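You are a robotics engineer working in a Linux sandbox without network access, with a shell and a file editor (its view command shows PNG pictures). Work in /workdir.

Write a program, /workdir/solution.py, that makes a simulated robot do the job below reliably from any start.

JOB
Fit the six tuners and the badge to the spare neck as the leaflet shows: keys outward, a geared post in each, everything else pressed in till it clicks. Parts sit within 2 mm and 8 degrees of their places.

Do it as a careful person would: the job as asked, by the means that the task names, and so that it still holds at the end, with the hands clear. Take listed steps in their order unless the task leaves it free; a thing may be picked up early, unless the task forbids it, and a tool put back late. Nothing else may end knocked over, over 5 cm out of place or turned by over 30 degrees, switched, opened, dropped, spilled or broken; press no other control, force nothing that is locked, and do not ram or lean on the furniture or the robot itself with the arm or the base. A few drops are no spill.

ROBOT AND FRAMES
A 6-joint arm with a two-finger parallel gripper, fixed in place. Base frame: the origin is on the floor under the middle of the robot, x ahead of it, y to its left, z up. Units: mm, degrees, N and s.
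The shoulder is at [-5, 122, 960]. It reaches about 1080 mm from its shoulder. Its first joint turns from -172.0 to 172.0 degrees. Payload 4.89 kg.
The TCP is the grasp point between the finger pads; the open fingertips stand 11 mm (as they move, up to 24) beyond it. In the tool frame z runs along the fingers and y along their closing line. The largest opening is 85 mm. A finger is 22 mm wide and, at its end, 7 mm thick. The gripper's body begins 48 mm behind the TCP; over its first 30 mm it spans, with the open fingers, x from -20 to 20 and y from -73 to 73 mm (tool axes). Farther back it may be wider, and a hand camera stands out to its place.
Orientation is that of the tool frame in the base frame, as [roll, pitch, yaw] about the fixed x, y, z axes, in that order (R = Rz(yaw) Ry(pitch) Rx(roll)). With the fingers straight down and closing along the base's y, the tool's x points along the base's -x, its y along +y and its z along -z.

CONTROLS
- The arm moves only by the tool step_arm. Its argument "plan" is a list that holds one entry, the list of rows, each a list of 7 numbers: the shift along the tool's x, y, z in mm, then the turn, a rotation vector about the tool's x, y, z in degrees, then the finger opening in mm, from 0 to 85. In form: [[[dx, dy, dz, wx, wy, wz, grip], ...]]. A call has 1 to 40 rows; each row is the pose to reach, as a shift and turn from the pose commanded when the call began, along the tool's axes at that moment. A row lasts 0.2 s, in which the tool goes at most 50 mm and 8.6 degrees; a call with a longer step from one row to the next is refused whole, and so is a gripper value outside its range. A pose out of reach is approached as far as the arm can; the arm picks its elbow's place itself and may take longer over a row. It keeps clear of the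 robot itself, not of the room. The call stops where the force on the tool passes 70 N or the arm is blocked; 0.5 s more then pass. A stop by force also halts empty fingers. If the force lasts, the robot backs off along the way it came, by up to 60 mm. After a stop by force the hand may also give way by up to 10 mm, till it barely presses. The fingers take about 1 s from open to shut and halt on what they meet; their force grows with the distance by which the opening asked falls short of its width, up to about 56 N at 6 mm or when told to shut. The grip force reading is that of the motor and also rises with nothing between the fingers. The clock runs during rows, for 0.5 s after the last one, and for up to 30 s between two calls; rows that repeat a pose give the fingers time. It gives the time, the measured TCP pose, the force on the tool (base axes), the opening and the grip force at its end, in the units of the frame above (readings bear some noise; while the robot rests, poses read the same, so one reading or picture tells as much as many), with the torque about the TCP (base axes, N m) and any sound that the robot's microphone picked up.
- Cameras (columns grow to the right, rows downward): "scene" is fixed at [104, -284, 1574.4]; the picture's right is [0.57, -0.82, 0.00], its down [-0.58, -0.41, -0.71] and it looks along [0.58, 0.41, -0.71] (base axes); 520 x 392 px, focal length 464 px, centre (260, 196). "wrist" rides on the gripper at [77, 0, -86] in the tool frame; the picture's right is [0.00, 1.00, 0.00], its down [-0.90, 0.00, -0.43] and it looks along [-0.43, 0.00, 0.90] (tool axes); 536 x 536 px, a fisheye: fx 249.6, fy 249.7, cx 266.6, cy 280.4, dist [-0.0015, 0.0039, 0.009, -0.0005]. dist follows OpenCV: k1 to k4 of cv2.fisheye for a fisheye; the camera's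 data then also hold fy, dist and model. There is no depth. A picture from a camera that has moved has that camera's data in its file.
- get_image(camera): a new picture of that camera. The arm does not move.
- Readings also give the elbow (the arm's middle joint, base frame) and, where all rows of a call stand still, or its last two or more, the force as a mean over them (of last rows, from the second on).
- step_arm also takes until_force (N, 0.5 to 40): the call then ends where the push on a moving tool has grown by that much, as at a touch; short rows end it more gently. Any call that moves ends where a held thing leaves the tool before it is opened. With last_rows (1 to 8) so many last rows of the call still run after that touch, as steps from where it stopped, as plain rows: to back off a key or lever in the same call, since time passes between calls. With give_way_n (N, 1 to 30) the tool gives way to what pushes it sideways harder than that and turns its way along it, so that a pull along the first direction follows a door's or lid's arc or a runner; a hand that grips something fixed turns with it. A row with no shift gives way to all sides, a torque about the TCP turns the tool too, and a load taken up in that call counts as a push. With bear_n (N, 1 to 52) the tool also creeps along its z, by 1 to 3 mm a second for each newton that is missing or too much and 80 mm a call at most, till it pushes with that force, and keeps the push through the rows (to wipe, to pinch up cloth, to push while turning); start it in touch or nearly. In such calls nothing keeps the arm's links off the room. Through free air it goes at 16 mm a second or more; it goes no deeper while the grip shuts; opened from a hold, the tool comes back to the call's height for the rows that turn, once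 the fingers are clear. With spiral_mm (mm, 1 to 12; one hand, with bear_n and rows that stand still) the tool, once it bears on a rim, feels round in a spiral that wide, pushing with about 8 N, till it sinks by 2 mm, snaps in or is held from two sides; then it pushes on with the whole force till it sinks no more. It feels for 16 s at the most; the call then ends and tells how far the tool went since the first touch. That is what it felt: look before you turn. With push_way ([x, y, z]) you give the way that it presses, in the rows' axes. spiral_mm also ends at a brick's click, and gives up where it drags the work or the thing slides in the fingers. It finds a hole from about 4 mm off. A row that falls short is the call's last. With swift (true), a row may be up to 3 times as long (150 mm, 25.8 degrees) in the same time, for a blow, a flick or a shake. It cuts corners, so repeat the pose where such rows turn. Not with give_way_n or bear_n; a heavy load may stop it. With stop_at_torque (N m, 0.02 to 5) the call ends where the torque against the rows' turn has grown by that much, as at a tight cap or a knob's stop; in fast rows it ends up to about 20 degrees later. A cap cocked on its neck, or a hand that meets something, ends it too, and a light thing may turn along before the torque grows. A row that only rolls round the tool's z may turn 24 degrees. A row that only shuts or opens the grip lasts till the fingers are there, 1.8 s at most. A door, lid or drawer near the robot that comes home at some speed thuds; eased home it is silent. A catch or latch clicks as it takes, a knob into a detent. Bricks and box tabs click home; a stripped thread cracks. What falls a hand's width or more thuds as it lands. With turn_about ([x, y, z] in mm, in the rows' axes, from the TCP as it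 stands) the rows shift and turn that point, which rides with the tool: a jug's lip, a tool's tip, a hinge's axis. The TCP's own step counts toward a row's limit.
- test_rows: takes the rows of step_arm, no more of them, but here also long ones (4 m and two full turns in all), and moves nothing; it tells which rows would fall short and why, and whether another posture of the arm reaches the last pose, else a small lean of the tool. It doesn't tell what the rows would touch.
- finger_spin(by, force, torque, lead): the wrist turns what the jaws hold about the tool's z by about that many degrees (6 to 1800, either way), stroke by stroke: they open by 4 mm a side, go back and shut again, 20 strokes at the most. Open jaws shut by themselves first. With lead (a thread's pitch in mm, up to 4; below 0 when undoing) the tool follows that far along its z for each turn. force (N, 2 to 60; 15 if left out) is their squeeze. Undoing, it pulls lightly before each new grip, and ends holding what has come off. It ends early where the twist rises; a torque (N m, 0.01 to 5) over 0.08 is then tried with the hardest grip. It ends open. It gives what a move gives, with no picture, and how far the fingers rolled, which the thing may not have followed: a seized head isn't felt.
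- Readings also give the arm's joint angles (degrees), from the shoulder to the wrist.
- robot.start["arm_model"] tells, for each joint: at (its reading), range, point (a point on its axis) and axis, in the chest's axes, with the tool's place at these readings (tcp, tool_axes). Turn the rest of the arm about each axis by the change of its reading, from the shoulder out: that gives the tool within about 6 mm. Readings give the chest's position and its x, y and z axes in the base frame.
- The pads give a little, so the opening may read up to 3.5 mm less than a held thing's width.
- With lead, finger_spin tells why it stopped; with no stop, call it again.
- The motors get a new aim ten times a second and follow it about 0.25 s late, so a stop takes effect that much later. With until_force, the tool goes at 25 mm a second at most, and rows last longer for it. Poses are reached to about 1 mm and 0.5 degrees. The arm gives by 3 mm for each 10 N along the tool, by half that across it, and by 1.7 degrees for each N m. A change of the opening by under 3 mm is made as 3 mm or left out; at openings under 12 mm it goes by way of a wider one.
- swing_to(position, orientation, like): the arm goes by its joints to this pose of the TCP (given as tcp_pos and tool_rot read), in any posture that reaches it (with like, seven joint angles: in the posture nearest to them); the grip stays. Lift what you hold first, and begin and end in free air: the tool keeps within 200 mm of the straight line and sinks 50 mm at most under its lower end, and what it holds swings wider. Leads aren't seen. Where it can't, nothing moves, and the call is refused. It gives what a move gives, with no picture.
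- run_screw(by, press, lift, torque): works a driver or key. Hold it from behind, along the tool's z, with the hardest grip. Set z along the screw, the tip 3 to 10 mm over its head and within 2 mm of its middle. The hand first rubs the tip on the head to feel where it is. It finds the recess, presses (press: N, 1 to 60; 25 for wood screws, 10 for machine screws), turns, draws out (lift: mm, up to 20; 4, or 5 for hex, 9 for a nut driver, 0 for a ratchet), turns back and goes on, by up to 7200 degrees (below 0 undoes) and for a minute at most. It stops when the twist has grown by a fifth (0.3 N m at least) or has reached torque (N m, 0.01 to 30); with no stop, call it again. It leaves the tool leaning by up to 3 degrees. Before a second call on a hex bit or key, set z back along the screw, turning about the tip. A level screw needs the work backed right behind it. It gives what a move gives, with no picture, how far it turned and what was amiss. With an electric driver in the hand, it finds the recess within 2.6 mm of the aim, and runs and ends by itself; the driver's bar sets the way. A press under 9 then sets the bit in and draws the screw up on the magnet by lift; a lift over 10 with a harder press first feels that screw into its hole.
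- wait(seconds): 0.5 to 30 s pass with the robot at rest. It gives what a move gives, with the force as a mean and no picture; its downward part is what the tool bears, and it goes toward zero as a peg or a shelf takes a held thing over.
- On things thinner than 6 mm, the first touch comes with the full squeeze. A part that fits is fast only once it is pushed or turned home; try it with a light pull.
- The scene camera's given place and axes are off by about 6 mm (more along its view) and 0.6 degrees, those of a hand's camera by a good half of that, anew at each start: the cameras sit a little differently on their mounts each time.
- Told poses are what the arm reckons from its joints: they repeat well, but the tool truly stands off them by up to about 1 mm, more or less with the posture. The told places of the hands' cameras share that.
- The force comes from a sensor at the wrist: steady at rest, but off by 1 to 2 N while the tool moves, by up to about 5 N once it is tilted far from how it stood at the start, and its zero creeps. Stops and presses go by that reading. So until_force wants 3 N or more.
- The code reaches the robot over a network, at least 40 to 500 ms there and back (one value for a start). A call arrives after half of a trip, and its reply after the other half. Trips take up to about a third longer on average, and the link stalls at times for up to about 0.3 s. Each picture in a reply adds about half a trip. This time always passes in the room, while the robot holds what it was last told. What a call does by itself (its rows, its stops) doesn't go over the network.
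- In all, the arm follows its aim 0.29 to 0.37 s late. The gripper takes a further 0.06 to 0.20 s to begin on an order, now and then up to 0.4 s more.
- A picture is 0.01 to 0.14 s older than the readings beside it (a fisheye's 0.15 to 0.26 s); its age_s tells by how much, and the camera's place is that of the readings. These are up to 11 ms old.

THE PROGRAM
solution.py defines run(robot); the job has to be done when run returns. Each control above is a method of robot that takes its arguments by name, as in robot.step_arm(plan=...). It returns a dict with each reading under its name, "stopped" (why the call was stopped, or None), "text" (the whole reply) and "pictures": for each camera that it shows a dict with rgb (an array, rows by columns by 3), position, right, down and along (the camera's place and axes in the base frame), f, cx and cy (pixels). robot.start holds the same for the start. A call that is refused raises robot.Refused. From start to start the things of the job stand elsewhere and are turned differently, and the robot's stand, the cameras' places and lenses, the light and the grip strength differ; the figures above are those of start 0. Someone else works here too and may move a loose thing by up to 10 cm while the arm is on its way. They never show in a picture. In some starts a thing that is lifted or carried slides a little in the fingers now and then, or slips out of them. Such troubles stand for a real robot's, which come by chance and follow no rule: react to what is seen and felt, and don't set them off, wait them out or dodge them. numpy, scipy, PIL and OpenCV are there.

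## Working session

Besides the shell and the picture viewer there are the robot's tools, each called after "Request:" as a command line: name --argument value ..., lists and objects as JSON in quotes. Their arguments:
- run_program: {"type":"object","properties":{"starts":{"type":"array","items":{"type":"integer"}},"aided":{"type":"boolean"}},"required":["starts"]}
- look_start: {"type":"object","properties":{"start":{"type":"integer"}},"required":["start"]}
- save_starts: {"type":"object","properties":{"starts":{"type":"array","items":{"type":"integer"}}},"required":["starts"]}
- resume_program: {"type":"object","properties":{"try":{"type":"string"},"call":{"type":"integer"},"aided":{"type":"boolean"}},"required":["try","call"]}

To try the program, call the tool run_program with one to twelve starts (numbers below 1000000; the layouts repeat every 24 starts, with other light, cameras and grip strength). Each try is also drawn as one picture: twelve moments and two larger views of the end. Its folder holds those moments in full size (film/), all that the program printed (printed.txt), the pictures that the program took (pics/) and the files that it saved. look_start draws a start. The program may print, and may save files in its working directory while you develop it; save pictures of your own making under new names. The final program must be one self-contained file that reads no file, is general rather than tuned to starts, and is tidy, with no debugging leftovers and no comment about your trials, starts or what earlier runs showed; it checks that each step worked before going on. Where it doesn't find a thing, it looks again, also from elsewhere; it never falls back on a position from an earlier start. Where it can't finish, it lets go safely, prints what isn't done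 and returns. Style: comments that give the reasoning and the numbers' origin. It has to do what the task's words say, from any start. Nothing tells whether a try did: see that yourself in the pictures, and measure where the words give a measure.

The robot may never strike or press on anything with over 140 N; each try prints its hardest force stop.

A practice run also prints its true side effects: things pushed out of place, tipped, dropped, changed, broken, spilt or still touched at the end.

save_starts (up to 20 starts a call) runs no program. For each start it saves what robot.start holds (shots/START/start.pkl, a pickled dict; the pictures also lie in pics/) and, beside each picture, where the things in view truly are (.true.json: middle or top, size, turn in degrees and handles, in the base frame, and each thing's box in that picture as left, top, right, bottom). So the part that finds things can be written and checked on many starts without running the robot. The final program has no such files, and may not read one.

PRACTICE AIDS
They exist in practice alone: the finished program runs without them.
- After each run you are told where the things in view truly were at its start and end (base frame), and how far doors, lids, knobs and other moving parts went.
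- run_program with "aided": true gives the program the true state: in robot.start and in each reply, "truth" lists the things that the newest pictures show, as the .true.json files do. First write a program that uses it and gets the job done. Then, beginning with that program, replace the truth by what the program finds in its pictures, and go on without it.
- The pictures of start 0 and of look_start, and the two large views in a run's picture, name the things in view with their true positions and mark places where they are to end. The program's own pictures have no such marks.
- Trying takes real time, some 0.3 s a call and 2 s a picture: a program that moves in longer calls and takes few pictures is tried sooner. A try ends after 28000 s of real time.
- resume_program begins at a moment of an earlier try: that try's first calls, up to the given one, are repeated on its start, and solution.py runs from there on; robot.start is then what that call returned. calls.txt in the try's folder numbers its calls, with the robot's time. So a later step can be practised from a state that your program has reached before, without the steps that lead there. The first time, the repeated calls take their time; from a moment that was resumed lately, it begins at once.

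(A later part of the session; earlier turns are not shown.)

```bash
cd /workdir; cat src/60_bench.py
```

```text
# ---------------------------------------------------------------- what stands where

# True parts have a clarity of 0.25 in poor light and 0.75 in good; stray edges seldom reach 0.3.
SEEN, CLEAR = 0.2, 0.3


@dataclasses.dataclass(eq=False)
class Thing:
    shape: Shape
    frame: np.ndarray
    score: float = 0.0

    @property
    def middle(self):
        return carry(self.frame, self.shape.middle)

    @property
    def top(self):
        """A point just over it, which shows even when the rest is sunk in a hole."""
        return np.r_[self.middle[:2], carry(self.frame, self.shape.hull)[:, 2].max() + 1]

    def distance(self, points):
        return self.shape.distance(carry(inverse(self.frame), points))

    def overlaps(self, other):
        """Whether the two claim the same room, beyond touching."""
        return np.linalg.norm(self.middle - other.middle) < 50 and any(
            (a.distance(carry(b.frame, b.shape.surface)) < 1).mean() > 0.2 for a, b in ((self, other), (other, self)))

    def solids(self):
        return [solid.placed(self.frame) for solid in self.shape.solids]

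    def yellowness(self, views):
        """Brass reads 0.16 or more in any light, pearl 0.05 or less."""
        values = []
        for view in views:
            points = self.shape.surface
            points = carry(self.frame, points[~self.shape.hides(points, carry(inverse(self.frame), view.eye))])
            values.append(-np.median(sample(view.redness(), view.project(0.8 * points + 0.2 * self.middle))))
        return np.median(values)


class Bench:
    """The neck, the holders and the parts, as last seen."""

    # Where to begin the search for each, in the neck's frame.
    USUAL = {TRAY: (-155, 200), RACK: (-55, -200), BLOCK: (-155, -60), LEAFLET: (175, 60)}

    def __init__(self, frame):
        self.frame = frame
        self.neck, self.surroundings = Thing(NECK, frame), Thing(SURROUNDINGS, frame)
        self.fixtures, self.loose, self.fitted = {}, [], []
        self.tried = []  # the places of the parts that have been tried, once for each try

    def local(self, points):
        return carry(inverse(self.frame), points)

    def parts(self, kind):
        return [thing for thing in self.loose if thing.shape is kind]

    def vacant(self, kind):
        """The seats that still lack a part of this kind."""
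        return [seat for seat in self.frame @ np.array(seats(kind))
                if not any(thing.shape is kind and np.allclose(thing.frame, seat) for thing in self.fitted)]

    def lacks(self, kind):
        return sum(thing.score > CLEAR for thing in self.parts(kind)) < len(self.vacant(kind))

    def tries(self, thing):
        return sum(np.linalg.norm(thing.middle - place) < 10 for place in self.tried)

    def promise(self, thing):
        return thing.score - 0.3 * self.tries(thing)

    def hiders(self, near):
        things = [self.neck, *self.fixtures.values(), *self.fitted]
        return [(thing.shape, thing.frame) for thing in things if thing.distance(near) < 70]

    def best_views(self, views, point, count):
        """The nearest views that show this point, those blinded by glare last."""
        hiders, around = self.hiders(point), point + 12 * np.array([EX, -EX, EY, -EY])
        near = [view for view in views if np.linalg.norm(view.eye - point) < 420 and view.shows(around).all()]
        near.sort(key=lambda view: np.linalg.norm(view.eye - point)
                  + 150 * (sample(view.rgb, view.project(around)).min() > 235))
        return list(itertools.islice((view for view in near if not hidden(point, view.eye, hiders)), count))

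    def find_fixtures(self, views):
        """Returns whether all of them were seen."""
        self.fixtures, found = {}, {}
        for shape, usual in self.USUAL.items():
            tries = []
            for x, y in lattice([-80, 0, 80], [-80, 0, 80]) + usual:
                frames = self.frame @ np.array([flat_pose(x, y, 0, yaw) for yaw in np.arange(-24, 24.1, 1.5)])
                near = self.best_views(views, carry(self.frame, (x, y, 10)), 8)
                if near:
                    scores, frames = search(shape, frames, near, 42, 2.0)
                    tries.append((scores.max(), frames[scores.argmax()]))
            fits = []
            for _, frame in sorted(tries, key=lambda one: -one[0])[:3]:
                near = self.best_views(views, frame[:3, 3] + 10 * EZ, 8)
                scores, frames = search(shape, frame @ np.array([flat_pose(0, 0, 0, yaw) for yaw in range(-3, 4)]),
                                        near, 12)
                fits.append(refine(shape, frames[scores.argmax()], near, (5, 4, 3, 2, 2), slack=LEVEL))
            score, frame = max(fits, key=lambda one: one[0], default=(0, None))
            if score > 0.15:
                found[shape] = Thing(shape, frame, score)
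        self.fixtures = found
        return len(found) == len(self.USUAL)

    def fixtures_stand(self, views):
        """Whether the holders that these views show are still where they were."""
        near = [(thing, self.best_views(views, thing.frame[:3, 3] + 10 * EZ, 8)) for thing in self.fixtures.values()]
        return all(clarity(thing.shape, thing.frame, views) > 0.5 * thing.score
                   for thing, views in near if len(views) > 3 and thing.shape is not LEAFLET)

    def floors(self, spot):
        """The heights on which a part may lie near this spot of the bench."""
        heights = {0}
        for thing in (self.neck, *self.fixtures.values()):
            if thing.shape is not LEAFLET:
                for solid in thing.shape.solids[:2]:
                    if solid.distance(carry(inverse(thing.frame), spot + EZ * solid.high)) < 12:
                        heights.add(solid.high)
        return sorted(heights)

    def sockets(self, kind):
        """Where a kind of part can stand in the holders."""
        return [carry(holder.frame, socket) for holder in self.fixtures.values()
                for socket in getattr(holder.shape, "sockets", {}).get(kind, ())]

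    def in_socket(self, thing):
        """Whether it stands in a holder's socket, or in a seat."""
        places = self.sockets(thing.shape) + [seat[:3, 3] for seat in self.vacant(thing.shape)]
        return thing.frame[2, 2] > 0.9 and any(np.linalg.norm(place - thing.frame[:3, 3]) < 7 for place in places)

    def possible(self, thing):
        """Whether a part could be there: on the bench, and not sunk into anything but a socket."""
        points = carry(thing.frame, thing.shape.surface)
        sunk = max((other.distance(points) < -2).mean() for other in (self.neck, *self.fixtures.values()))
        return self.free(thing.middle) and (sunk < 0.1 or self.in_socket(thing))

    def free(self, spots):
        """Whether these spots lie on the bench, and outside the leaflet, the sign and the sampler."""
        big = [self.surroundings] + [t for t in self.fixtures.values() if t.shape is LEAFLET]
        return ((np.min([thing.distance(spots + 10 * EZ) for thing in big], 0) > -10)
                & (self.local(spots)[..., 0] > EDGE))

    def busy_spots(self, views, grid, wanted, count):
        total = weight = 1e-9
        points = grid + 12 * EZ
        for view in views:
            pixels = view.project(points)
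            share = sample(view.usable, pixels) * (200 / np.linalg.norm(points - view.eye, axis=-1)) ** 6
            total, weight = total + share * np.log(sample(view.busy, pixels) + 0.02), weight + share
        busy = ndimage.gaussian_filter(np.exp(total / weight) * (weight > 0.01) * wanted, 3)
        peaks = (busy == ndimage.maximum_filter(busy, 7)) & (busy > 0.05)
        return grid[peaks][np.argsort(-busy[peaks])[:count]]

    def guesses(self, kind, views, spots, reach, ups):
        """Coarse matches of a kind of part in the holders' sockets and lying near these spots."""
        lying = np.concatenate([kind.lying(up) for up in ups])
        upright = pose(axes=kind.lying(EZ)[:, :3, :3])
        trials = [(shifted(lying, spot + EZ * floor), reach) for spot in spots for floor in self.floors(spot)]
        trials += [(shifted(upright, socket), 4) for socket in self.sockets(kind)
                   if (np.linalg.norm(spots - socket, axis=1) < reach + 50).any()]
        found = []
        for frames, reach in trials:
            near = self.best_views(views, Thing(kind, frames[0]).top, 4)
            if len(near) >= 2:
                scores, frames = search(kind, frames, near, reach)
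                found += [Thing(kind, frames[k], scores[k]) for k in np.argsort(-scores)[:2]]
        return found

    def fit(self, thing, views):
        """The thing drawn onto the edges in the nearest views; its score is 0 if it is not there."""
        kind = thing.shape
        near = self.best_views(views, thing.top, 5)
        if len(near) < 2:
            return Thing(kind, thing.frame)
        # The outline of a disc, or of a post whose shaft is sunk, tells little about a tilt, and they seldom have any.
        disc = kind in (CAP, BADGE)
        steady = disc or kind is POST and self.in_socket(thing)
        score, frame = refine(kind, thing.frame, near, hiders=self.hiders(thing.middle),
                              slack=(4, 4, 0.4, 0.3, 0.3, 10) if steady else (4, 4, 2, 10, 10, 10))
        thing = Thing(kind, frame, score)
        if disc and (thing.yellowness(near) > 0.11) != (kind is CAP) or not self.possible(thing):
            thing.score = 0
        return thing

    def fit_lean(self, post, views):
        """A post may lean on its neighbours, and its faint shaft draws a fit over a few degrees only."""
        hiders = self.hiders(post.middle)
        turns = lattice(*[np.arange(-24, 25, 4)] * 2, [0]) @ post.frame[:3, :3].T
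        frames = sorted(swivelled(POST, post.frame, turns), key=lambda frame: -support(POST, frame, views, hiders))
        fits = [self.fit(Thing(POST, frame), views) for frame in frames[:6]]
        return max(fits, key=lambda fit: support(POST, fit.frame, views, hiders))

    def identify(self, thing, views):
        """What lies near this thing's place in close views: tuners of either hand, any way up."""
        kind, spot = thing.shape, np.array([[*thing.middle[:2], self.frame[2, 3]]])
        guesses = [thing]
        for rival in (TREBLE, BASS) if kind.keyed else (kind,):
            for up in rival.ups:
                guesses += sorted(self.guesses(rival, views, spot, 12, [up]), key=lambda one: -one.score)[:1]
        found = [self.fit(guess, views) for guess in guesses]
        best = max(found, key=lambda one: one.score)
        if kind is POST and not self.in_socket(best):
            found.append(self.fit_lean(best, views))
        found = [one for one in found if one.score > SEEN and np.linalg.norm(one.middle - thing.middle) < 25]
        hiders = self.hiders(thing.middle)
        return max(found, key=lambda one: support(one.shape, one.frame, views, hiders), default=None)

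    def shows_seated(self, kind, seat, views):
        """Whether a part stands in this seat, home or just short of its click."""
        if kind is POST:
            # Its gear lies flush in the cup, so only the colour tells it from the brass of an empty one.
            top = carry(seat, np.c_[spread(60)[:, :2] * 5, np.full(60, 9)])
            return np.mean([sample(view.redness(), view.project(top)) > -0.1 for view in views]) > 0.8
        score, _ = refine(kind, shifted(seat, EZ), views, hiders=self.hiders(seat[:3, 3]),
                          slack=(0.02, 0.02, 0.5, 0.02, 0.02, 1))
        return score > CLEAR

    def best_fits(self, guesses, views, count):
        """Fit the best guesses, a few at most at each place."""
        chosen = []
        for guess in sorted(guesses, key=lambda thing: -thing.score):
            rivals = sum(np.linalg.norm(guess.middle - other.middle) < 10 for other in chosen)
            if len(chosen) < count and rivals < (3 if guess.shape.keyed else 2):
                chosen.append(guess)
        return [self.fit(guess, views) for guess in chosen]

    def admit(self, found):
        """Enter what was found in the list of loose parts, the clearest first, with two doubtful spares of a kind."""
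        things, self.loose = sorted(self.loose + found, key=lambda thing: -thing.score), []
        for thing in things:
            if thing.score > SEEN and not any(thing.overlaps(other) for other in self.loose + self.fitted):
                self.loose.append(thing)
        self.loose = [thing for kind in KINDS for thing in
                      sorted(self.parts(kind), key=self.promise, reverse=True)[:len(self.vacant(kind)) + 2]]

    def find_parts(self, views, kinds, centre=None, radius=np.inf, thorough=False):
        """Search the bench, or a round piece of it. Unless thorough, only for parts right side up."""
        xs, ys = np.arange(-270, 300, 3), np.arange(-420, 620, 3)
        grid = carry(self.frame, lattice(xs, ys, [0])).reshape(len(xs), len(ys), 3)
        wanted = self.free(grid)
        if centre is not None:
            wanted &= np.linalg.norm((grid - centre)[..., :2], axis=-1) < radius
        tiles = grid[6::13, 6::13][wanted[6::13, 6::13]]
        found = []
        for kind in kinds:
            if kind.keyed:
                spots = self.busy_spots(views, grid, wanted, 24)
                guesses = self.guesses(kind, views, spots, 24, kind.ups[:None if thorough else 2])
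            else:
                guesses = self.guesses(kind, views, tiles, 21, kind.ups[:None if thorough else 1])
            found += self.best_fits(guesses, views, 60 if thorough else 30)
        self.admit(found)

    def solids(self, but=()):
        """All that the hand must keep clear of."""
        things = [self.neck, self.surroundings, *self.fixtures.values(), *self.fitted, *self.loose]
        if LEAFLET not in self.fixtures:
            things += [Thing(LEAFLET, self.frame @ flat_pose(110, y, 0)) for y in (-40, 160)]
        return [BENCH_TOP.placed(self.frame)] + [s for thing in things if thing not in but for s in thing.solids]
```

```bash
cd /workdir; cat src/70_planning.py
```

```text
# ---------------------------------------------------------------- planning

class Cloud:
    """Surface points in small bundles, so that most of them need not be tested one by one."""

    def __init__(self, *groups):
        """Each group is (points, margin); the margin covers the gaps between the points."""
        bundles = [(bundle, margin) for points, margin in groups for bundle in self.split(points)]
        self.points, self.margins = (np.array(column) for column in zip(*bundles))
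        self.centres = (self.points.min(1) + self.points.max(1)) / 2
        self.radii = np.linalg.norm(self.points - self.centres[:, None], axis=2).max(1) + self.margins

    def split(self, points, size=40):
        if len(points) <= size:
            return [np.resize(points, (size, 3))]
        order = np.argsort(points[:, np.ptp(points, axis=0).argmax()])
        return [bundle for half in np.array_split(points[order], 2) for bundle in self.split(half)]

    def lowest(self, frames):
        return (carry(frames, self.points.reshape(-1, 3))[..., 2] - np.repeat(self.margins, self.points.shape[1])).min(1)

    def clearance(self, frames, solids, enough):
        """For each frame, the least distance to the solids, capped at enough."""
        least = np.full(len(frames), float(enough))
        centres = carry(frames, self.centres)
        reach = (np.linalg.norm(self.centres, axis=1) + self.radii).max() + enough
        for solid in solids:
            near = np.flatnonzero((least > 2 * GRAZE) & (solid.distance(frames[:, :3, 3]) < reach))
            if len(near):
                rows, bundles = np.nonzero(solid.distance(centres[near]) - self.radii < least[near, None])
                gaps = solid.distance(carry(frames[near[rows]], self.points[bundles])).min(1) - self.margins[bundles]
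                np.minimum.at(least, near[rows], gaps)
        return least


@functools.cache
def hand_cloud(opening, slim=0):
    return Cloud(*zip((shape.surface for shape in hand(opening)), (0, 2 - slim / 2, 5 - slim)))


@functools.cache
def part_cloud(kind):
    return Cloud((kind.surface, 0))


def crowding(clearance):
    """The cost of a clearance. Under 1 mm, the arm's own error, the fingers may graze: a last resort."""
    return np.where(clearance < GRAZE, np.inf, 7 / np.maximum(clearance, 1) + 20 * np.maximum(1 - clearance, 0))


APPROACH = 30  # the last stretch to and from a grip runs along the fingers
GRAZE = -1.5   # the arm gives this much under a push of 5 to 10 N
OPEN = 50      # with this much room round a part, any grip will do
SAFE = 78      # height over the bench for travel; the tallest thing, a fitted cap, stands 67 high


def gaping(width):
    """The opening with which to approach: 4.5 mm to spare on each side, three times the usual error."""
    return width + 9 if width else 0


def uprighting(rise):
    """The cost of a part whose axis rises by this sine. A grip rights it by 50 degrees; 90 more take another."""
    return np.maximum(np.degrees(np.arccos(np.clip(rise, -1, 1))) - 22, 0) / 3


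@functools.cache
def fates(kind):
    """What it costs to let a part go on the bench with each of SIGHTS pointing up."""
    # It rolls the way that lowers its centre of mass fastest; the mean of its surface is near that.
    levers, ups = kind.surface.mean(0) - kind.hull, SIGHTS
    for _ in range(600):
        heights = ups @ levers.T
        touching = np.exp((heights - heights.max(1, keepdims=True)) / 0.1)
        ups = unit(ups - 0.002 * touching @ levers / touching.sum(1, keepdims=True))
    fall = (SIGHTS @ levers.T).max(1) - heights.max(1)
    # The part may be 13 degrees off in the fingers.
    alike = SIGHTS @ SIGHTS.T > np.cos(np.radians(13))
    return alike @ uprighting(ups[:, 2]) / alike.sum(1) + fall / 2


def raised(frames, heights, grips):
    """For each grip, the tool poses that hold the part at these heights over the frames, and what the fall costs."""
    targets = np.concatenate([shifted(frames, height * EZ) for height in heights])
    costs = np.repeat(0.5 * (np.array(heights) - heights[0]), len(frames))
    return targets @ grips[:, None], np.tile(costs, (len(grips), 1))


@dataclasses.dataclass
class Pinch:
    """Tool poses in a part's frame that grip it across one width, and what each costs in itself."""
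    width: int
    tools: np.ndarray
    costs: np.ndarray


@functools.cache
def wall_pinch(kind, spin=0):
    """Grips on the round wall. The fingers may lean, so that a part that lies askew goes in upright."""
    radius, low, high = kind.wall
    width = round(2 * radius)
    tip = fingertip(width)
    lean, aside, depth = lattice(np.arange(-170, 181, 10), [-7.5, -4, 0, 4, 7.5], [0.5, 2.5, 4, 5.5, 7]).T
    anchors = EZ * np.where(abs(lean) <= 90, high - 4, low + 4)[:, None]
    tools = pose(anchors, turn(EY * (180 + lean[:, None]))) @ pose(np.c_[-aside, 0 * aside, depth - tip])
    wall = carry(inverse(tools), EZ * np.arange(low + 0.125, high, 0.25)[:, None])
    # The pads meet the wall on a line; the longer that is, the less the part can swivel.
    length = 0.25 * ((abs(wall[..., 0]) < 10.5) & (wall[..., 2] < tip - 0.5)).sum(1)
    tools = flat_pose(0, 0, 0, spin) @ tools[length >= 4]
    costs = (22 / np.maximum(length, 1) + (aside / 8) ** 2)[length >= 4]
    if kind.keyed:
        tools, costs = (SPINS[:, None] @ tools).reshape(-1, 4, 4), np.tile(costs, len(SPINS))
        room = [hand_cloud(opening).clearance(tools, kind.solids[2:], 4) for opening in (width, gaping(width))]
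        room = np.minimum(*room)
        tools, costs = tools[room > 1], (costs + 0.6 * crowding(room))[room > 1]
    return Pinch(width, tools, costs)


def level_pinch(thing):
    """The wall pinch, with its steps round the part so placed that one has both fingertips equally low."""
    x, y, z = thing.frame[2, :3]
    return wall_pinch(thing.shape, round(np.degrees(np.arctan2(y, x)) % 15) if abs(z) < 0.99 else 0)


@functools.cache
def end_pinch(kind):
    """Grips from the back of a tuner's cup to its key's farthest corner. They roll over one that lies on its back."""
    cup, key = kind.solids[0], kind.solids[4]
    corner = np.r_[max(key.corners, key=np.linalg.norm), 0]
    width = round(np.linalg.norm(corner) + cup.radius)
    anchor = pose(corner - unit(corner) * width / 2 + EZ * (key.low + key.high) / 2, swing(EY, corner))
    lean, aside, depth = lattice(np.arange(0, 360, 15), [-7, 0, 7], [1, 2, 4, 7]).T
    tools = anchor @ pose(axes=turn(EY * lean[:, None])) @ pose(np.c_[aside, 0 * aside, depth - fingertip(width)])
    # Either finger may take the key.
    return Pinch(width, np.concatenate([tools, tools @ SPINS[12]]), np.tile(12 / depth + abs(aside) / 5, 2))


@dataclasses.dataclass
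class Plan:
    cost: float = np.inf
    pick: np.ndarray = None    # the tool's pose as it grips
    target: np.ndarray = None  # the part's frame as it is let go
    width: int = 0             # between the pads; 0 if the shut fingers drag the part


class Planner:
    def __init__(self, arm, bench):
        self.arm, self.bench = arm, bench
        self.hub = bench.frame @ tool_pose((-130, 30, 220))  # well clear of everything
        self.failed = []  # tool poses of grips that did not work
        self.slim = 0     # how much is taken off the generous outlines of the gripper's body and the arm

    def room(self, tools, opening, solids, enough):
        """The hand's and the arm's clearance at each pose; below 0 where it is out of reach."""
        _, fine, links = self.arm.linkage.solve(tools)
        least = np.full(len(tools), 2 * GRAZE)
        if fine.any():
            # The wrist's and the forearm's housings are under 55 mm in radius.
            arm = np.min([solid.distance(links[fine]).min(1) for solid in solids], 0) - 55 + self.slim
            cloud = hand_cloud(round(opening), self.slim)
            least[fine] = np.minimum(arm, cloud.clearance(tools[fine], solids, enough))
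        return least

    def height(self, frames, shape):
        """How far the shape's lowest point is over the bench."""
        return (frames[..., 2, :3] @ shape.hull.T).min(-1) + frames[..., 2, 3] - self.bench.frame[2, 3]

    def aloft(self, tools, load=None):
        """The tool poses raised until the fingers, open or shut, and their load are at a safe height."""
        lowest = np.minimum(self.height(tools, hand(85)[0]), self.height(tools, hand(13)[0]))
        if load:
            lowest = np.minimum(lowest, self.height(tools @ load.frame, load.shape))
        return shifted(tools, EZ * np.maximum(SAFE - lowest, 0)[..., None])

    def turning(self, tools):
        """How many degrees the last joint must turn to get there, and whether it is in reach."""
        joints, fine, _ = self.arm.linkage.solve(tools)
        return abs(joints[..., 5] - self.arm.linkage.solve(self.arm.tool)[0][5]), fine

    def effort(self, tools, width, easy_tilt):
        """What a pose costs before its neighbours are minded: its tilt, and the turn to get there."""
        tilts = angle(tools[..., :3, 2], -EZ)
        costs = np.full(tilts.shape, np.inf)
        # Tilted further, the gripper's body would come down on the bench.
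        live = tilts < 63
        live[live] = self.height(tools[live], hand(gaping(width))[0]) > 0.9
        turns, fine = self.turning(tools[live])
        fine &= self.turning(self.aloft(tools[live]))[1]
        costs[live] = np.where(fine, (tilts[live] / easy_tilt) ** 2 + turns / 150, np.inf)
        return costs

    def crowded(self, tools, costs, width, solids):
        """These costs, with that of the room round the fingers: open, shut, and on their ways in and out."""
        live = np.isfinite(costs)
        tools, least = tools[live], np.full(live.sum(), 7.0)
        back = tools @ pose(-APPROACH * EZ)
        trials = [(poses, gaping(width)) for poses in (tools, back, self.aloft(back))]
        for poses, opening in trials + [(tools, width), (shifted(tools, 25 * EZ), width)] * bool(width):
            fits = least > GRAZE
            if fits.any():
                least[fits] = np.minimum(least[fits], self.room(poses[fits], opening, solids, 7))
        costs = costs.copy()
        costs[live] += crowding(least)
        return costs

    def setbacks(self, tools):
        """The cost of being within 15 mm and about 25 degrees of grips that did not work."""
        return sum(10 * (np.linalg.norm((tools - failed)[..., :3, :] / (0.4, 0.4, 0.4, 15), axis=-2).max(-1) < 1)
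                   for failed in self.failed)

    def grasp(self, thing, pinch, placings, easy_tilt, best):
        """The best way to grip the thing and let it go again, if it beats the best so far.

        For each grip, placings gives the tool poses in which the part may be let go, and their costs.
        """
        solids, spins = self.bench.solids(but=[thing]), thing.shape.spins
        picks = thing.frame @ spins @ pinch.tools[:, None]
        pick_costs = self.effort(picks, pinch.width, 35) + self.setbacks(picks) + pinch.costs[:, None]
        least = 2 * crowding(7)
        usable = pick_costs.min(1) + least < best.cost
        picks, pick_costs = picks[usable], pick_costs[usable]
        places, place_costs = placings(pinch.tools[usable])
        place_costs += self.effort(places, pinch.width, easy_tilt)
        # Clearances are slow to work out, so the grips are tried in order of their lower bounds.
        bounds = pick_costs.min(1) + place_costs.min(1) + least
        order, size = np.argsort(bounds), 240 // len(spins)
        for batch in (order[k:k + size] for k in range(0, len(order), size)):
            if bounds[batch[0]] >= best.cost:
                break
            here = self.crowded(picks[batch], pick_costs[batch], pinch.width, solids)
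            so_far = here.min(1)[:, None] + place_costs[batch]
            worth = (so_far + crowding(7) < best.cost) & (so_far <= np.sort(so_far)[:, :32].max(1, keepdims=True))
            totals = self.crowded(places[batch], np.where(worth, so_far, np.inf), pinch.width, solids)
            k, j = np.unravel_index(totals.argmin(), totals.shape)
            if totals[k, j] < best.cost:
                pick = picks[batch[k], here[k].argmin()]
                best = Plan(totals[k, j], pick, places[batch[k], j] @ inverse(pick) @ thing.frame, pinch.width)
        return best

    def fitting(self, thing, seat):
        """The best way to take the thing straight to its seat."""
        kind = thing.shape
        # The fingers are wider than the cup, so they let a post go with its gear over the rim, more so if they lean.
        # The badge is thin; they may meet the head once its stem is well in.
        heights = {POST: (10.5, 17), BADGE: (2.5,)}.get(kind, (0,))
        return self.grasp(thing, level_pinch(thing), functools.partial(raised, seat @ kind.spins, heights), 15, Plan())

    def setting_aside(self, thing, limit=np.inf):
        """The best way to lay the thing in the open, more upright if it needs that, for under this cost."""
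        bench, kind, best = self.bench, thing.shape, Plan(limit)
        holes = [hole for hole in bench.sockets(POST) if all(one.distance(hole + 4 * EZ) > 12 for one in bench.loose)]
        if kind is POST and holes:
            frames = (pose(np.array(holes))[:, None] @ SPINS[::2]).reshape(-1, 4, 4)
            best = self.grasp(thing, level_pinch(thing), functools.partial(raised, frames, [6]), 35, best)
        # A part that has room already gains little from being moved, unless it ends more upright.
        roomy = self.openness(thing.middle[None], bench.solids(but=[thing]), OPEN)[0] >= OPEN
        outcomes = fates(kind) + 20 * (roomy & (fates(kind) > uprighting(thing.frame[2, 2]) - 3))
        spots = self.free_spots([thing])
        for pinch in [level_pinch(thing)] + ([end_pinch(kind)] if kind.keyed else []):
            placings = functools.partial(self.releases, kind, outcomes, spots, pinch.width)
            best = self.grasp(thing, pinch, placings, 35, best)
        return Plan() if best.pick is None else best

    def releases(self, kind, outcomes, spots, width, grips):
        """For each grip, the tool poses at these spots from which the part settles best, and their costs."""
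        tilts = np.arange(-42, 63, 4)
        stances = np.array([tool_pose((0, 0, 0), 0, tilt) for tilt in tilts])
        ups = np.einsum("gij,tj->gti", grips[:, :3, :3], stances[:, 2, :3])
        # The TCP's height as the part touches the bench, and as the hand comes within 2 mm of it.
        resting = (ups * grips[:, None, :3, 3]).sum(2) - (ups @ kind.hull.T).min(2)
        heights = np.maximum(resting, 2 - hand_cloud(gaping(width), self.slim).lowest(stances))
        costs = outcomes[(ups @ SIGHTS.T).argmax(2)] + (heights - resting) / 2
        chosen = np.argsort(costs + (tilts / 35) ** 2)[:, :4:3]
        heights, costs = (np.take_along_axis(values, chosen, 1) for values in (heights, costs))
        stands = (pose(spots[:, :3])[:, None] @ SPINS[::2]).reshape(-1, 4, 4)
        tools = stands @ shifted(stances[chosen], heights[..., None] * EZ)[:, :, None]
        # The next grip comes from the part's upper side, and there is most room for the hand toward the robot.
        away = (tools @ inverse(grips)[:, None, None])[..., :3, :3] @ kind.ups[0] @ self.bench.frame[:3, 0]
        costs = costs[..., None] + 8 * np.maximum(away + 0.2, 0) + np.repeat(spots[:, 3], len(SPINS[::2]))
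        return tools.reshape(-1, 2 * len(stands), 4, 4), costs.reshape(-1, 2 * len(stands))

    def laying_down(self, load, width):
        """The frame in which to let go of a part that is in the hand already."""
        kind, grips = load.shape, inverse(load.frame)[None]
        (tools,), (costs,) = self.releases(kind, fates(kind), self.free_spots([]), width, grips)
        costs += self.effort(tools, width, 35)
        return tools[np.lexsort([costs, self.crowded(tools, costs, width, self.bench.solids())])[0]] @ load.frame

    def dragging(self, thing):
        """Where the shut fingertips can bear on the thing, and where they then draw it to get it into the open."""
        solids = self.bench.solids(but=[thing])
        points = carry(thing.frame, thing.shape.surface)
        # Points that face up, off the edges; the highest in each 6 mm square.
        tops = points[thing.distance(points - 2.5 * EZ) < -1.5]
        tops = tops[np.argsort(-tops[:, 2])]
        tops = tops[np.unique(np.rint(tops[:, :2] / 6), axis=0, return_index=True)[1]]
        # A tilted fingertip bears with its rear edge.
        stances = np.array([tool_pose((0, 0, 0), yaw, tilt) @ pose((-11 * np.sign(tilt), 0, -fingertip(0)))
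                            for yaw, tilt in lattice(np.arange(0, 360, 15), np.arange(-36, 49, 12))])
        tools = np.concatenate([shifted(stances, top) for top in tops])
        costs = self.effort(tools, 0, 35) + self.setbacks(tools) + np.repeat(
            (points[:, 2].max() - tops[:, 2]) / 4 + np.linalg.norm(tops - thing.middle, axis=1) / 10, len(stances))
        costs = self.crowded(tools, costs, 0, solids)
        order = np.argsort(costs)[:min(np.isfinite(costs).sum(), 60)]
        tools, costs = tools[order], costs[order]
        shifts = np.concatenate([SPINS[:, :3, 0] * far for far in (20, 35, 55)])
        shifts = shifts[self.passable(thing, shifts + 2 * EZ, 2 * EZ, solids)]
        # It is the round wall that has to come into the open.
        gains = self.openness(carry(thing.frame, np.zeros(3)) + shifts, solids, OPEN) - np.linalg.norm(shifts, axis=1) / 6
        # Dragging is less sure than a grip, and it topples a post that stands on its gear.
        costs += 25 + uprighting(thing.frame[2, 2]) + 35 * (thing.shape is POST and abs(thing.frame[2, 2]) > 0.9)
        best = Plan()
        for k in np.argsort(-gains)[:12 * bool(len(tools))]:
            room = np.min([self.room(shifted(tools, share * shifts[k]), 0, solids, 7) for share in (0.3, 0.6, 1)], 0)
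            totals = costs + crowding(room) + (OPEN - gains[k]) / 4
            if totals.min() < best.cost:
                best = Plan(totals.min(), tools[totals.argmin()], shifted(thing.frame, shifts[k]))
        return best

    def tamping(self, point):
        """The best upright pose in which the shut fingertips touch this point, or None."""
        tools = tool_pose(point + EZ * fingertip(0)) @ SPINS
        costs = self.crowded(shifted(tools, 4 * EZ), self.effort(shifted(tools, 4 * EZ), 0, 15), 0, self.bench.solids())
        return tools[costs.argmin()] if costs.min() < np.inf else None

    def passable(self, thing, ends, starts, solids):
        """Whether the thing can move straight between these offsets without getting tighter than it lies."""
        steps = starts + (ends - starts) * np.linspace(0, 1, 13)[:, None, None]
        frames = pose(thing.frame[:3, 3] + steps.reshape(-1, 3), thing.frame[:3, :3])
        room = part_cloud(thing.shape).clearance(frames, solids[1:], 1.5).reshape(steps.shape[:2])
        return room.min(0) > np.maximum(room[0], -2) - 0.5

    def way_out(self, thing, tool, width):
        """Two offsets to pass before the part is lifted: a little up, then sideways.

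        That frees it from under an overhang, and leaves the bench's edge, over which a part would be lost if it fell.
        """
        solids = self.bench.solids(but=[thing])
        shifts = np.vstack([np.zeros(3)] + [SPINS[::2, :3, 0] * far for far in (8, 16, 26, 40, 65, 100)])
        # Just off the ground, or over the tray or the rack; in any case out of its socket.
        rises = np.maximum([3, 25, 45], (thing.shape.lead + 5) * self.bench.in_socket(thing))
        rises = np.repeat(rises, len(shifts))[:, None] * EZ
        ends = rises + np.tile(shifts, (3, 1))
        stops = 0 * ends + 1.5 * EZ, rises, ends, ends * (1, 1, 0) + 70 * EZ
        blocked = sum(~self.passable(thing, end, start, solids) for start, end in zip(stops, stops[1:]))
        offsets = np.stack([(rises + ends) / 2, ends, ends + 15 * EZ, ends + 35 * EZ])
        room = self.room(pose(tool[:3, 3] + offsets.reshape(-1, 3), tool[:3, :3]), width, solids, 4)
        inland = self.bench.local(thing.middle + np.stack([rises, ends]))[..., 0] - EDGE
        peril = np.maximum(120 - inland, 0) / 15
        costs = (20 * blocked + np.minimum(crowding(room.reshape(4, -1).min(0)), 60) + peril[1]
                 + rises[:, 2] / SAFE * peril[0] + np.linalg.norm(ends, axis=1) / 40)
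        return rises[costs.argmin()], ends[costs.argmin()]

    def openness(self, points, solids, enough):
        """How much room there is over these places. The bench's edge counts at 0.7 of its distance."""
        points = points * (1, 1, 0) + (self.bench.frame[2, 3] + np.array([10, 35, 60]))[:, None, None] * EZ
        room = np.min([solid.distance(points).min(0) for solid in solids[1:]], 0)
        return np.minimum(np.minimum(room, enough), 0.7 * (self.bench.local(points[0])[:, 0] - EDGE))

    def free_spots(self, but):
        """Three open places to lay a part down, as rows of x, y, z and cost. A hand that leans wants 85 mm of room."""
        spots = carry(self.bench.frame, lattice(np.arange(-215, -70, 10), np.arange(-130, 520, 10), [0]))
        far = np.maximum(np.linalg.norm(spots - self.arm.linkage.base, axis=1) - 850, 0)
        costs, chosen = (85 - self.openness(spots, self.bench.solids(but), 85) + far / 3) / 6, []
        for _ in range(3):
            chosen.append(np.r_[spots[costs.argmin()], costs.min()])
            costs[np.linalg.norm(spots - chosen[-1][:3], axis=1) < 100] = np.inf
        return np.array(chosen) - (0, 0, 0, chosen[0][3])

    def route(self, goal, load=None):
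        """Waypoints to the goal that keep the arm, the hand and its load clear, or None."""
        start, opening = self.arm.aim, np.clip(self.arm.width, 0, 85)
        # A floor over the parts also clears those that have not been seen.
        solids = self.bench.solids() + [box((-300, 425), (-700, 690), (0, 52)).placed(self.bench.frame)]
        hub = self.hub[:3, 3]

        def room(tools):
            least = self.room(tools, opening, solids, 10)
            return np.minimum(least, part_cloud(load.shape).clearance(tools @ load.frame, solids, 10)) if load else least

        def detours(tool):
            return [[]] + [[shifted(tool, share * (hub - tool[:3, 3]) + 20 * EZ)] for share in (0.12, 0.4, 1)]

        needed = min(room(np.array([start, goal])).min(), 10) - 1.5
        ways = sorted(itertools.product(enumerate(detours(start)), ([], [self.hub]), enumerate(detours(goal))),
                      key=lambda way: way[0][0] + way[2][0] + 5 * len(way[1]))
        for (_, first), middle, (_, last) in ways:
            stops = [start, *first, *middle, *last, goal]
            tools = np.concatenate([self.arm.linkage.path(a, b, 12) for a, b in zip(stops, stops[1:])])
            if room(tools).min() > max(needed, -1.5):
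                return stops[1:]
        return None

    def outlook(self, point, distance, bearing, avoid):
        """A safe tool pose that shows the point clear of the fingers, or None.

        It is as nearly upright as may be, faces about this bearing, and keeps 55 mm from the eyes to avoid.
        """
        axes = np.array([tool_pose((0, 0, 0), yaw_of(self.bench.frame) + bearing + yaw, tilt)[:3, :3]
                         for yaw, tilt in lattice(np.arange(0, 360, 15), [0, -15, 12, 24, 36, 46])])
        offsets = lattice([5, 40], [0, 45, -45], [distance, distance + 35])
        tools = self.aloft(pose(point - np.einsum("aij,oj->aoi", axes, offsets), axes[:, None]).reshape(-1, 4, 4))
        costs = np.linalg.norm(turn_of(axes[0].T @ axes), axis=1)[:, None] + np.abs(offsets - offsets[0]).sum(1) / 3
        eyes = (tools @ self.arm.mount)[:, :3, 3]
        good = self.turning(tools)[1]
        for eye in avoid:
            good &= np.linalg.norm(eyes - eye, axis=1) > 55
        order = np.argsort(np.where(good, costs.ravel(), np.inf))[:good.sum()]
        solids, hiders = self.bench.solids(), self.bench.hiders(point)
        for batch in (order[k:k + 30] for k in range(0, len(order), 30)):
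            for k in batch[self.room(tools[batch], 85, solids, 12) > 10]:
                if not hidden(point, eyes[k], hiders):
                    return tools[k]
        return None
```

```bash
cd /workdir; cat src/75_worker.py src/80_job.py
```

```text
# ---------------------------------------------------------------- the hand's work

def between_pads(kind, frame):
    """A part's frame in the tool's, once the flat pads have centred its round wall."""
    centre = np.mean(kind.wall[1:]) * EZ
    axes = swing(frame[:3, 2], frame[:3, 2] * (1, 0, 1)) @ frame[:3, :3]
    return pose(carry(frame, centre) * (1, 0, 1) - axes @ centre, axes)


class Worker:
    """Looking, taking and putting. Each step checks its outcome and raises Setback if it is wrong."""

    def __init__(self, arm, bench):
        self.arm, self.bench, self.planner = arm, bench, Planner(arm, bench)
        self.load, self.width = None, 0  # the part in the hand, in the tool's frame, and its width there
        self.lost = []                   # parts that have gone astray, each where it was last known

    def ill_held(self):
        # The pads give by up to 3.5 mm.
        return self.load is not None and not -4 < self.arm.width - self.width < 2.5

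    def check_load(self):
        if self.ill_held():
            raise Setback(f"the {self.load.shape.name} is not in the fingers as it should be")

    def move(self, *goals):
        stopped = self.arm.move(*goals)
        self.check_load()
        if stopped:
            raise Setback(stopped)

    def feel(self, *goals, force=5, pace=2.0):
        """Creep through the goals until something is touched. Returns how far it fell short.

        At 2 mm a row the arm's lag lets it run on by 3 mm, which it yields under 10 N.
        """
        self.arm.move(*goals, pace=pace, until_force=force)
        self.check_load()
        return np.linalg.norm(self.arm.tool[:3, 3] - goals[-1][:3, 3])

    def press(self, force, rows=None, **options):
        """Bear straight down."""
        way = self.arm.aim[:3, :3].T @ -EZ
        self.arm.send([self.arm.aim] * 5 if rows is None else rows, bear_n=force, push_way=way.tolist(), **options)
        self.check_load()

    def travel(self, goal):
        stops = self.planner.route(goal, self.load)
        if stops is None:
            raise Setback("there is no clear way")
        self.move(*stops)

    def back_off(self):
        """From wherever a step ended, get the hand to a safe height. It keeps only a part that it holds well."""
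        if self.ill_held():
            self.lost.append(self.let_go())
        if self.planner.aloft(self.arm.aim, self.load)[2, 3] > self.arm.aim[2, 3] + 3:
            back = self.arm.aim if self.load else self.arm.aim @ pose(-APPROACH * EZ)
            self.arm.move(back, self.planner.aloft(back, self.load), pace=10)

    def look_at(self, point, distance=72, bearings=(-110, 0, 110)):
        """Views of the point, one along each bearing, as far as they can be had.

        A disc that is seen from one side only looks the same as one tilted the other way.
        """
        views = []
        for bearing in bearings:
            goal = self.planner.outlook(point, distance, bearing, [view.eye for view in views])
            stops = None if goal is None else self.planner.route(goal)
            if stops:
                self.move(*stops)
                if self.arm.opening < 85:
                    self.arm.grip(85)
                views.append(self.arm.look())
        return views

    def approach(self, thing, plan):
        """Bring the fingers to the planned pose at a loose part. Returns the part's frame as it then shows."""
        kind, back = thing.shape, plan.pick @ pose(-APPROACH * EZ)
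        self.arm.grip(gaping(plan.width))
        self.travel(self.planner.aloft(back))
        if self.feel(back, force=8, pace=5) > 3:
            raise Setback(f"something is in the way to the {kind.name}")
        # A last look from this posture cancels the arm's own error, and shows if the part has been moved.
        # One view cannot tell the height, so that is kept.
        score, frame = refine(kind, thing.frame, [self.arm.look()], hiders=self.bench.hiders(thing.middle),
                              slack=(2, 2, 0.02, 0.02, 0.02, 3))
        if score < 0.3 * thing.score:
            raise Setback(f"the {kind.name} is no longer where it was")
        pick = frame @ inverse(thing.frame) @ plan.pick
        if self.feel(pick @ pose(-APPROACH / 2 * EZ), pick) > 3:
            raise Setback(f"the fingers met something on their way to the {kind.name}")
        return frame

    def take(self, thing, plan):
        """Grip a loose part and lift it."""
        kind = thing.shape
        frame = self.approach(thing, plan)
        self.arm.grip(0)
        self.bench.loose.remove(thing)
        held = inverse(self.arm.tool) @ frame
        self.load = Thing(kind, between_pads(kind, held) if plan.width == wall_pinch(kind).width else held, thing.score)
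        self.width = plan.width
        self.check_load()
        stops = [shifted(self.arm.aim, offset) for offset in self.planner.way_out(thing, self.arm.aim, plan.width)]
        if self.feel(*stops, self.planner.aloft(stops[-1], self.load), force=20, pace=5) > 5:
            self.lost.append(self.let_go())
            raise Setback(f"the {kind.name} is caught on something")

    def drag(self, thing, plan):
        """Draw a part into the open under the shut fingertips, whose rubber holds it better than the bench does."""
        frame, shift = self.approach(thing, plan), (plan.target - thing.frame)[:3, 3]
        self.press(8)
        self.press(8, self.arm.linkage.path(self.arm.aim, shifted(self.arm.aim, shift), 3))
        self.bench.loose.remove(thing)
        self.bench.loose.append(Thing(thing.shape, shifted(frame, shift), thing.score))
        self.back_off()

    def regard_load(self, doubtful):
        """Measure how the part sits in the fingers, as it may have slid or swivelled.

        Shifts along the line of sight hardly show. The pads let it turn about their closing line and its own axis.
        """
        kind, frame = self.load.shape, self.load.frame
        view, tool = self.arm.look(), self.arm.tool
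        sight = unit((self.load.middle - self.arm.mount[:3, 3]) * (1, 0, 1))
        axes = block_diag(*(tool[:3, :3] @ np.array([np.cross(EY, way), EY, way]).T for way in (sight, frame[:3, 2])))
        # A post's faint shaft misleads a wide search, so that waits until there is doubt.
        slips = lattice([0, -3, 3, -6, 6], [0, -8, 8, -16, 16])[:None if doubtful or kind is not POST else 1]
        fits = [refine(kind, shifted(tool @ swivelled(kind, frame, swivel * EY), slide * axes[:3, 0]), [view],
                       slack=(3, 0.1, 0.5, 0.1, 2 if kind.keyed else 0.5, 5), axes=axes)[1] for slide, swivel in slips]
        # A slip has to fit clearly better than none, the more so the plainer the part's outline is.
        merits = np.array([support(kind, fit, [view]) for fit in fits])
        merits[0] += (0.1 if kind.keyed else 0.6) * abs(merits[0])
        self.load = Thing(kind, between_pads(kind, inverse(tool) @ fits[merits.argmax()]), self.load.score)

    def short_of(self, target):
        """How far the load is over this frame."""
        return (self.arm.tool @ self.load.frame - target)[2, 3]

    def hover(self, target):
        """Carry the load to a safe height over the target frame."""
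        over = shifted(target, EZ * (self.load.shape.lead + 6))
        self.travel(self.planner.aloft(over @ inverse(self.load.frame), self.load))

    def lower(self, target):
        """Take the load straight down until it is at the target frame or touches."""
        goal = target @ inverse(self.load.frame)
        self.feel(shifted(goal, EZ * (self.load.shape.lead + 6)), goal)

    def let_go(self):
        """Open the fingers. Returns the part where it was let go."""
        thing = Thing(self.load.shape, self.arm.tool @ self.load.frame, self.load.score)
        self.load = None
        self.arm.grip(min(gaping(max(self.width, self.arm.width)), 85))
        return thing

    def twist(self, target):
        """Turn a tuner to and fro under a light push until its pin, which allows 1.5 degrees, drops into its hole."""
        pivot = pose((self.arm.tool @ self.load.frame)[:3, 3])
        for by in (2.5, -5, 7.5, -10):
            if not 2.7 < self.short_of(target) < 7.5:
                return
            turns = pose(axes=turn(EZ * by * np.minimum(np.arange(1, 10) / 6, 1)[:, None]))
            self.press(8, pivot @ turns @ inverse(pivot) @ self.arm.aim)

    def insert(self, target, within):
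        """Get the load into its hole, to within so many mm of the target frame, feeling round for it if need be."""
        for again in (False, True):
            self.hover(target)
            self.regard_load(again)
            self.lower(target)
            # A harder push on the rim would swivel the part in the fingers.
            if self.short_of(target) > min(within, 3):
                self.press(10, spiral_mm=5 if again else 3)
            if self.load.shape.keyed:
                self.twist(target)
            if self.arm.clicks or self.short_of(target) < within:
                return
            self.back_off()
            if not self.load:
                break
        raise Setback("the part does not go in")

    def set_aside(self, target):
        """Lay the load on the bench, or stand a post in the rack."""
        if self.load.shape is POST and self.bench.in_socket(Thing(POST, target)):
            self.insert(target, 26)
        else:
            self.hover(target)
            self.lower(target)
        self.bench.loose.append(self.let_go())
        self.back_off()

    def tamp(self, kind, seat):
        """Press a part home with the shut fingertips, as a grip slides before a stiff fit gives."""
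        touch = self.planner.tamping(carry(seat, EZ * kind.bounds[1, 2]))
        if touch is None:
            raise Setback(f"there is no room to press the {kind.name} home")
        self.arm.grip(0)
        self.travel(self.planner.aloft(shifted(touch, 10 * EZ)))
        self.feel(touch)
        # The fits take up to 45 N, and the push takes a second to build up.
        self.press(52, [self.arm.aim] * 10)
        self.back_off()


# ---------------------------------------------------------------- the job

def locate(arm):
    """Find the neck and calibrate the hand's camera on it. Returns (the neck's frame, the views taken)."""
    def look_from(neck, eye, yaw=0, tilt=0):
        goal = neck @ tool_pose((0, 0, 0), yaw, tilt)
        goal[:3, 3] = carry(neck, eye) - goal[:3, :3] @ arm.mount[:3, 3]
        if not arm.linkage.solve(goal)[1]:
            return []
        stopped = arm.move(goal)
        if stopped:
            raise Setback(stopped)
        return [arm.look()]

    # The neck's contrast is 0.45 or more; the red carpet reaches 0.25.
    contrast, neck = find_neck([View(picture) for picture in arm.robot.start["pictures"].values()])
    for along in (60, -40, 160):
        if contrast < 0.3:
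            neck = flat_pose(*(arm.linkage.base + (700, along, 0))[:2], BENCH_HEIGHT)
        contrast, neck = find_neck(look_from(neck, (-120, along, 320)) or [arm.look()])
        if contrast < 0.3:
            continue
        views = []
        for yaw, tilt, height in ((0, 0, 210), (60, 22, 175), (75, 0, 195), (140, 0, 195), (0, -12, 220),
                                  (-140, 0, 195), (-75, 0, 195), (-60, 22, 175), (0, 25, 165)):
            views += look_from(neck, turn(EZ * yaw) @ (-45 - 1.5 * tilt, 0, height) - 15 * EY, yaw, tilt)
        holes = max((find_holes(neck, view, 60) for view in views[:3]), key=lambda found: found[0])[1]
        solution = calibrate(views, flat_pose(*holes[:3, 3], yaw_of(holes)), arm.mount)
        if solution:
            neck, arm.mount = solution
            return neck, views
    raise Setback("the neck was not found")


class Job:
    def __init__(self, arm, neck):
        self.arm, self.bench = arm, Bench(neck)
        self.worker = Worker(arm, self.bench)
        self.planner = self.worker.planner
        # Each new search looks from another side, so that glare and shadows fall elsewhere.
        self.bearings = itertools.cycle((0, 100, -100))

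    def sweep(self, points, bearing):
        """One view of each of these points of the bench that lies in the open."""
        return [view for point in points[self.bench.free(points)]
                for view in self.worker.look_at(point, 135, [bearing])]

    def survey(self, views=()):
        """Look the whole bench over, in rows close enough for every place to show in several views."""
        bench, views, ys, bearing = self.bench, list(views), np.arange(-330, 500, 135), next(self.bearings)
        for rows in ([(-65, ys[::-1]), (-195, ys)], [(65, ys[::-1]), (180, ys)]):
            for x, row in rows:
                views += self.sweep(carry(bench.frame, lattice([x], row, [0])), bearing)
            # The far rows pass near the leaflet, so it is looked for before them too.
            bench.find_fixtures(views)
        bench.loose = []
        bench.find_parts(views, [kind for kind in KINDS if bench.vacant(kind)])
        bench.find_parts(views, [kind for kind in KINDS if bench.lacks(kind)], thorough=True)

    def search_for(self, thing):
        """Look for a part, lying any way, within 130 mm of where it was: it may have been moved by 100."""
        bench, kind = self.bench, thing.shape
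        # One that left the fingers over its seat may well have fallen in.
        if any(self.finish(kind, seat) for seat in bench.vacant(kind)
               if np.linalg.norm((seat[:3, 3] - thing.frame[:3, 3])[:2]) < 15) or not bench.lacks(kind):
            return
        x, y, _ = bench.local(thing.middle)
        views = self.worker.look_at(carry(bench.frame, (x, y, 20)), 90, (-110, 110))
        views += self.sweep(carry(bench.frame, lattice([x - 70, x + 70], [y - 100, y, y + 100], [0])), 0)
        if bench.fixtures_stand(views):
            bench.find_parts(views, [kind], thing.middle, 130, thorough=True)
            bench.admit([bench.fit(thing, views)])
        else:
            self.survey(views)

    def inspect(self, thing):
        """Look closely from three sides. Returns the part as it really lies."""
        bench = self.bench
        bench.tried.append(thing.middle)
        found = bench.identify(thing, self.worker.look_at(thing.top))
        bench.loose.remove(thing)
        if found:
            bench.loose = [other for other in bench.loose if not other.overlaps(found)] + [found]
        if not found or found.shape is not thing.shape:
            self.worker.lost.append(thing)
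            raise Setback(f"there is no {thing.shape.name} where one was expected")
        return found

    def choose(self, kind):
        """The most promising loose part of this kind. One on or by the head comes first, as it is in the way."""
        bench = self.bench
        if all(bench.tries(thing) % 4 == 3 for thing in bench.parts(kind)):
            self.survey()
        return max(bench.parts(kind), default=None,
                   key=lambda thing: bench.promise(thing) + 0.5 * (HEAD_HOLES.distance(bench.local(thing.middle)) < 50))

    def plan(self, thing, seat, detour):
        """The plans to fit the part, and to move it to a better place, with the detour's cost added to that."""
        planner = self.planner
        # In a tight corner, the outlines of the hand and the arm are drawn ever closer.
        for planner.slim in (0, 4, 8, 12):
            fitting = Plan() if seat is None else planner.fitting(thing, seat)
            moving = planner.setting_aside(thing, fitting.cost - detour)
            if min(fitting.cost - detour, moving.cost) > 30:
                moving = min(moving, planner.dragging(thing), key=lambda plan: plan.cost)
            moving.cost += detour
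            if min(fitting.cost, moving.cost) < np.inf:
                return fitting, moving
        raise Setback(f"there is no room to grip the {thing.shape.name}")

    def bring(self, thing, seat, detour):
        """Fit the part. If that is harder by more than the detour, or no seat is given, move it to a better place."""
        worker, planner = self.worker, self.planner
        fitting, moving = self.plan(thing, seat, detour)
        plan = moving if moving.cost < fitting.cost else fitting
        planner.failed.append(plan.pick)
        if not plan.width:
            worker.drag(thing, plan)
            return
        worker.take(thing, plan)
        planner.failed.pop()
        if plan is moving:
            worker.set_aside(plan.target)
        else:
            self.seat_load(seat, plan.target)

    def seat_load(self, seat, target):
        """Put the part in the hand into its seat, and see it home."""
        worker, kind = self.worker, self.worker.load.shape
        # With 9 of its shaft's 36 mm in the bore, a post drops home by itself. A click is due 2 mm short of the seat.
        worker.insert(target, (27 if kind is POST else 3.5) - (target - seat)[2, 3])
        if kind is not POST and not self.arm.clicks:
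            worker.press(30)  # what a grip can push without sliding
        thing = worker.let_go()
        worker.back_off()
        if not self.finish(kind, seat, overhead=True):
            worker.lost.append(thing)
            raise Setback(f"the {kind.name} is not in its seat")

    def finish(self, kind, seat, overhead=False):
        """If a part is in this seat, press it home where it still needs that. Returns whether it is then fitted."""
        bench, thing = self.bench, Thing(kind, seat, CLEAR)
        if kind is POST or not self.arm.clicks:
            if not (overhead and bench.shows_seated(kind, seat, [self.arm.look()])
                    or bench.shows_seated(kind, seat, self.worker.look_at(thing.top))):
                return False
            if kind is not POST:
                self.worker.tamp(kind, seat)
                if not self.arm.clicks:
                    bench.loose.append(thing)
                    raise Setback(f"the {kind.name} does not click, and has to be set in anew")
        self.arm.clicks = 0
        bench.fitted.append(thing)
        bench.loose = [other for other in bench.loose if not other.overlaps(thing)]
        return True

    def free_hand(self):
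        """Get the hand to a safe height, and empty."""
        worker = self.worker
        worker.back_off()
        if worker.load:
            worker.set_aside(self.planner.laying_down(worker.load, worker.width))

    def persist(self, step, done, tries):
        """Repeat a step until it is done, recovering from setbacks. Returns whether it got done."""
        for attempt in range(tries):
            try:
                self.free_hand()
                while self.worker.lost:
                    self.search_for(self.worker.lost.pop())
                if not done():
                    step(attempt)
                if done():
                    return True
            except Setback as setback:
                print(f"Setback: {setback}.")
        return False

    def clear_head(self):
        """Move away the parts that would be hard to grip under the fitted keys."""
        bench = self.bench
        tuners = [Thing(kind, seat) for kind in (TREBLE, BASS) for seat in bench.vacant(kind)]

        @functools.cache
        def covered(thing):
            if min(tuner.distance(np.r_[thing.middle[:2], tuner.middle[2]]) for tuner in tuners) > 35:
                return False
            bench.fitted = tuners
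            # An easy grip costs about 8.
            plan = self.planner.setting_aside(thing, 13 + uprighting(thing.frame[2, 2]))
            bench.fitted = []
            return plan.pick is None

        def step(_):
            thing = min(filter(covered, bench.loose), key=lambda thing: self.planner.setting_aside(thing).cost)
            self.bring(self.inspect(thing), None, 0)

        self.persist(step, lambda: not any(map(covered, bench.loose)), 10)

    def fit_one(self, kind):
        """Fill one more seat with a part of this kind."""
        bench, count = self.bench, len(self.bench.fitted)

        def step(attempt):
            thing = self.choose(kind)
            if thing and (attempt < 5 or attempt % 5):
                self.bring(self.inspect(thing), bench.vacant(kind)[0], 10 + 2 * attempt)
            elif not any(self.finish(kind, seat) for seat in bench.vacant(kind)) and not thing:
                raise Setback(f"no loose {kind.name} is to be seen")

        if not self.persist(step, lambda: len(bench.fitted) > count, 20):
            raise Setback(f"a {kind.name} could not be fitted")

    def do(self, views):
        self.persist(lambda _: self.survey(views), lambda: self.bench.loose, 3)
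        self.clear_head()
        for kind in KINDS:
            while self.bench.vacant(kind):
                self.fit_one(kind)

    def withdraw(self):
        """Lay down what the hand may still hold, and take it clear of the work."""
        self.worker.lost = []
        hub = self.planner.hub
        self.persist(lambda _: self.worker.travel(hub),
                     lambda: np.linalg.norm((self.arm.tool - hub)[:3, 3]) < 10, 4)


def run(robot):
    arm = Arm(robot)
    try:
        neck, views = locate(arm)
    except Setback as setback:
        print(f"Nothing is fitted: {setback}.")
        return
    job = Job(arm, neck)
    try:
        job.do(views)
    except Setback as setback:
        print(f"Stopping: {setback}.")
    job.withdraw()
    undone = [f"{len(job.bench.vacant(kind))} x {kind.name}" for kind in KINDS if job.bench.vacant(kind)]
    print(f"Not fitted: {', '.join(undone)}." if undone else "All parts are fitted.")
```

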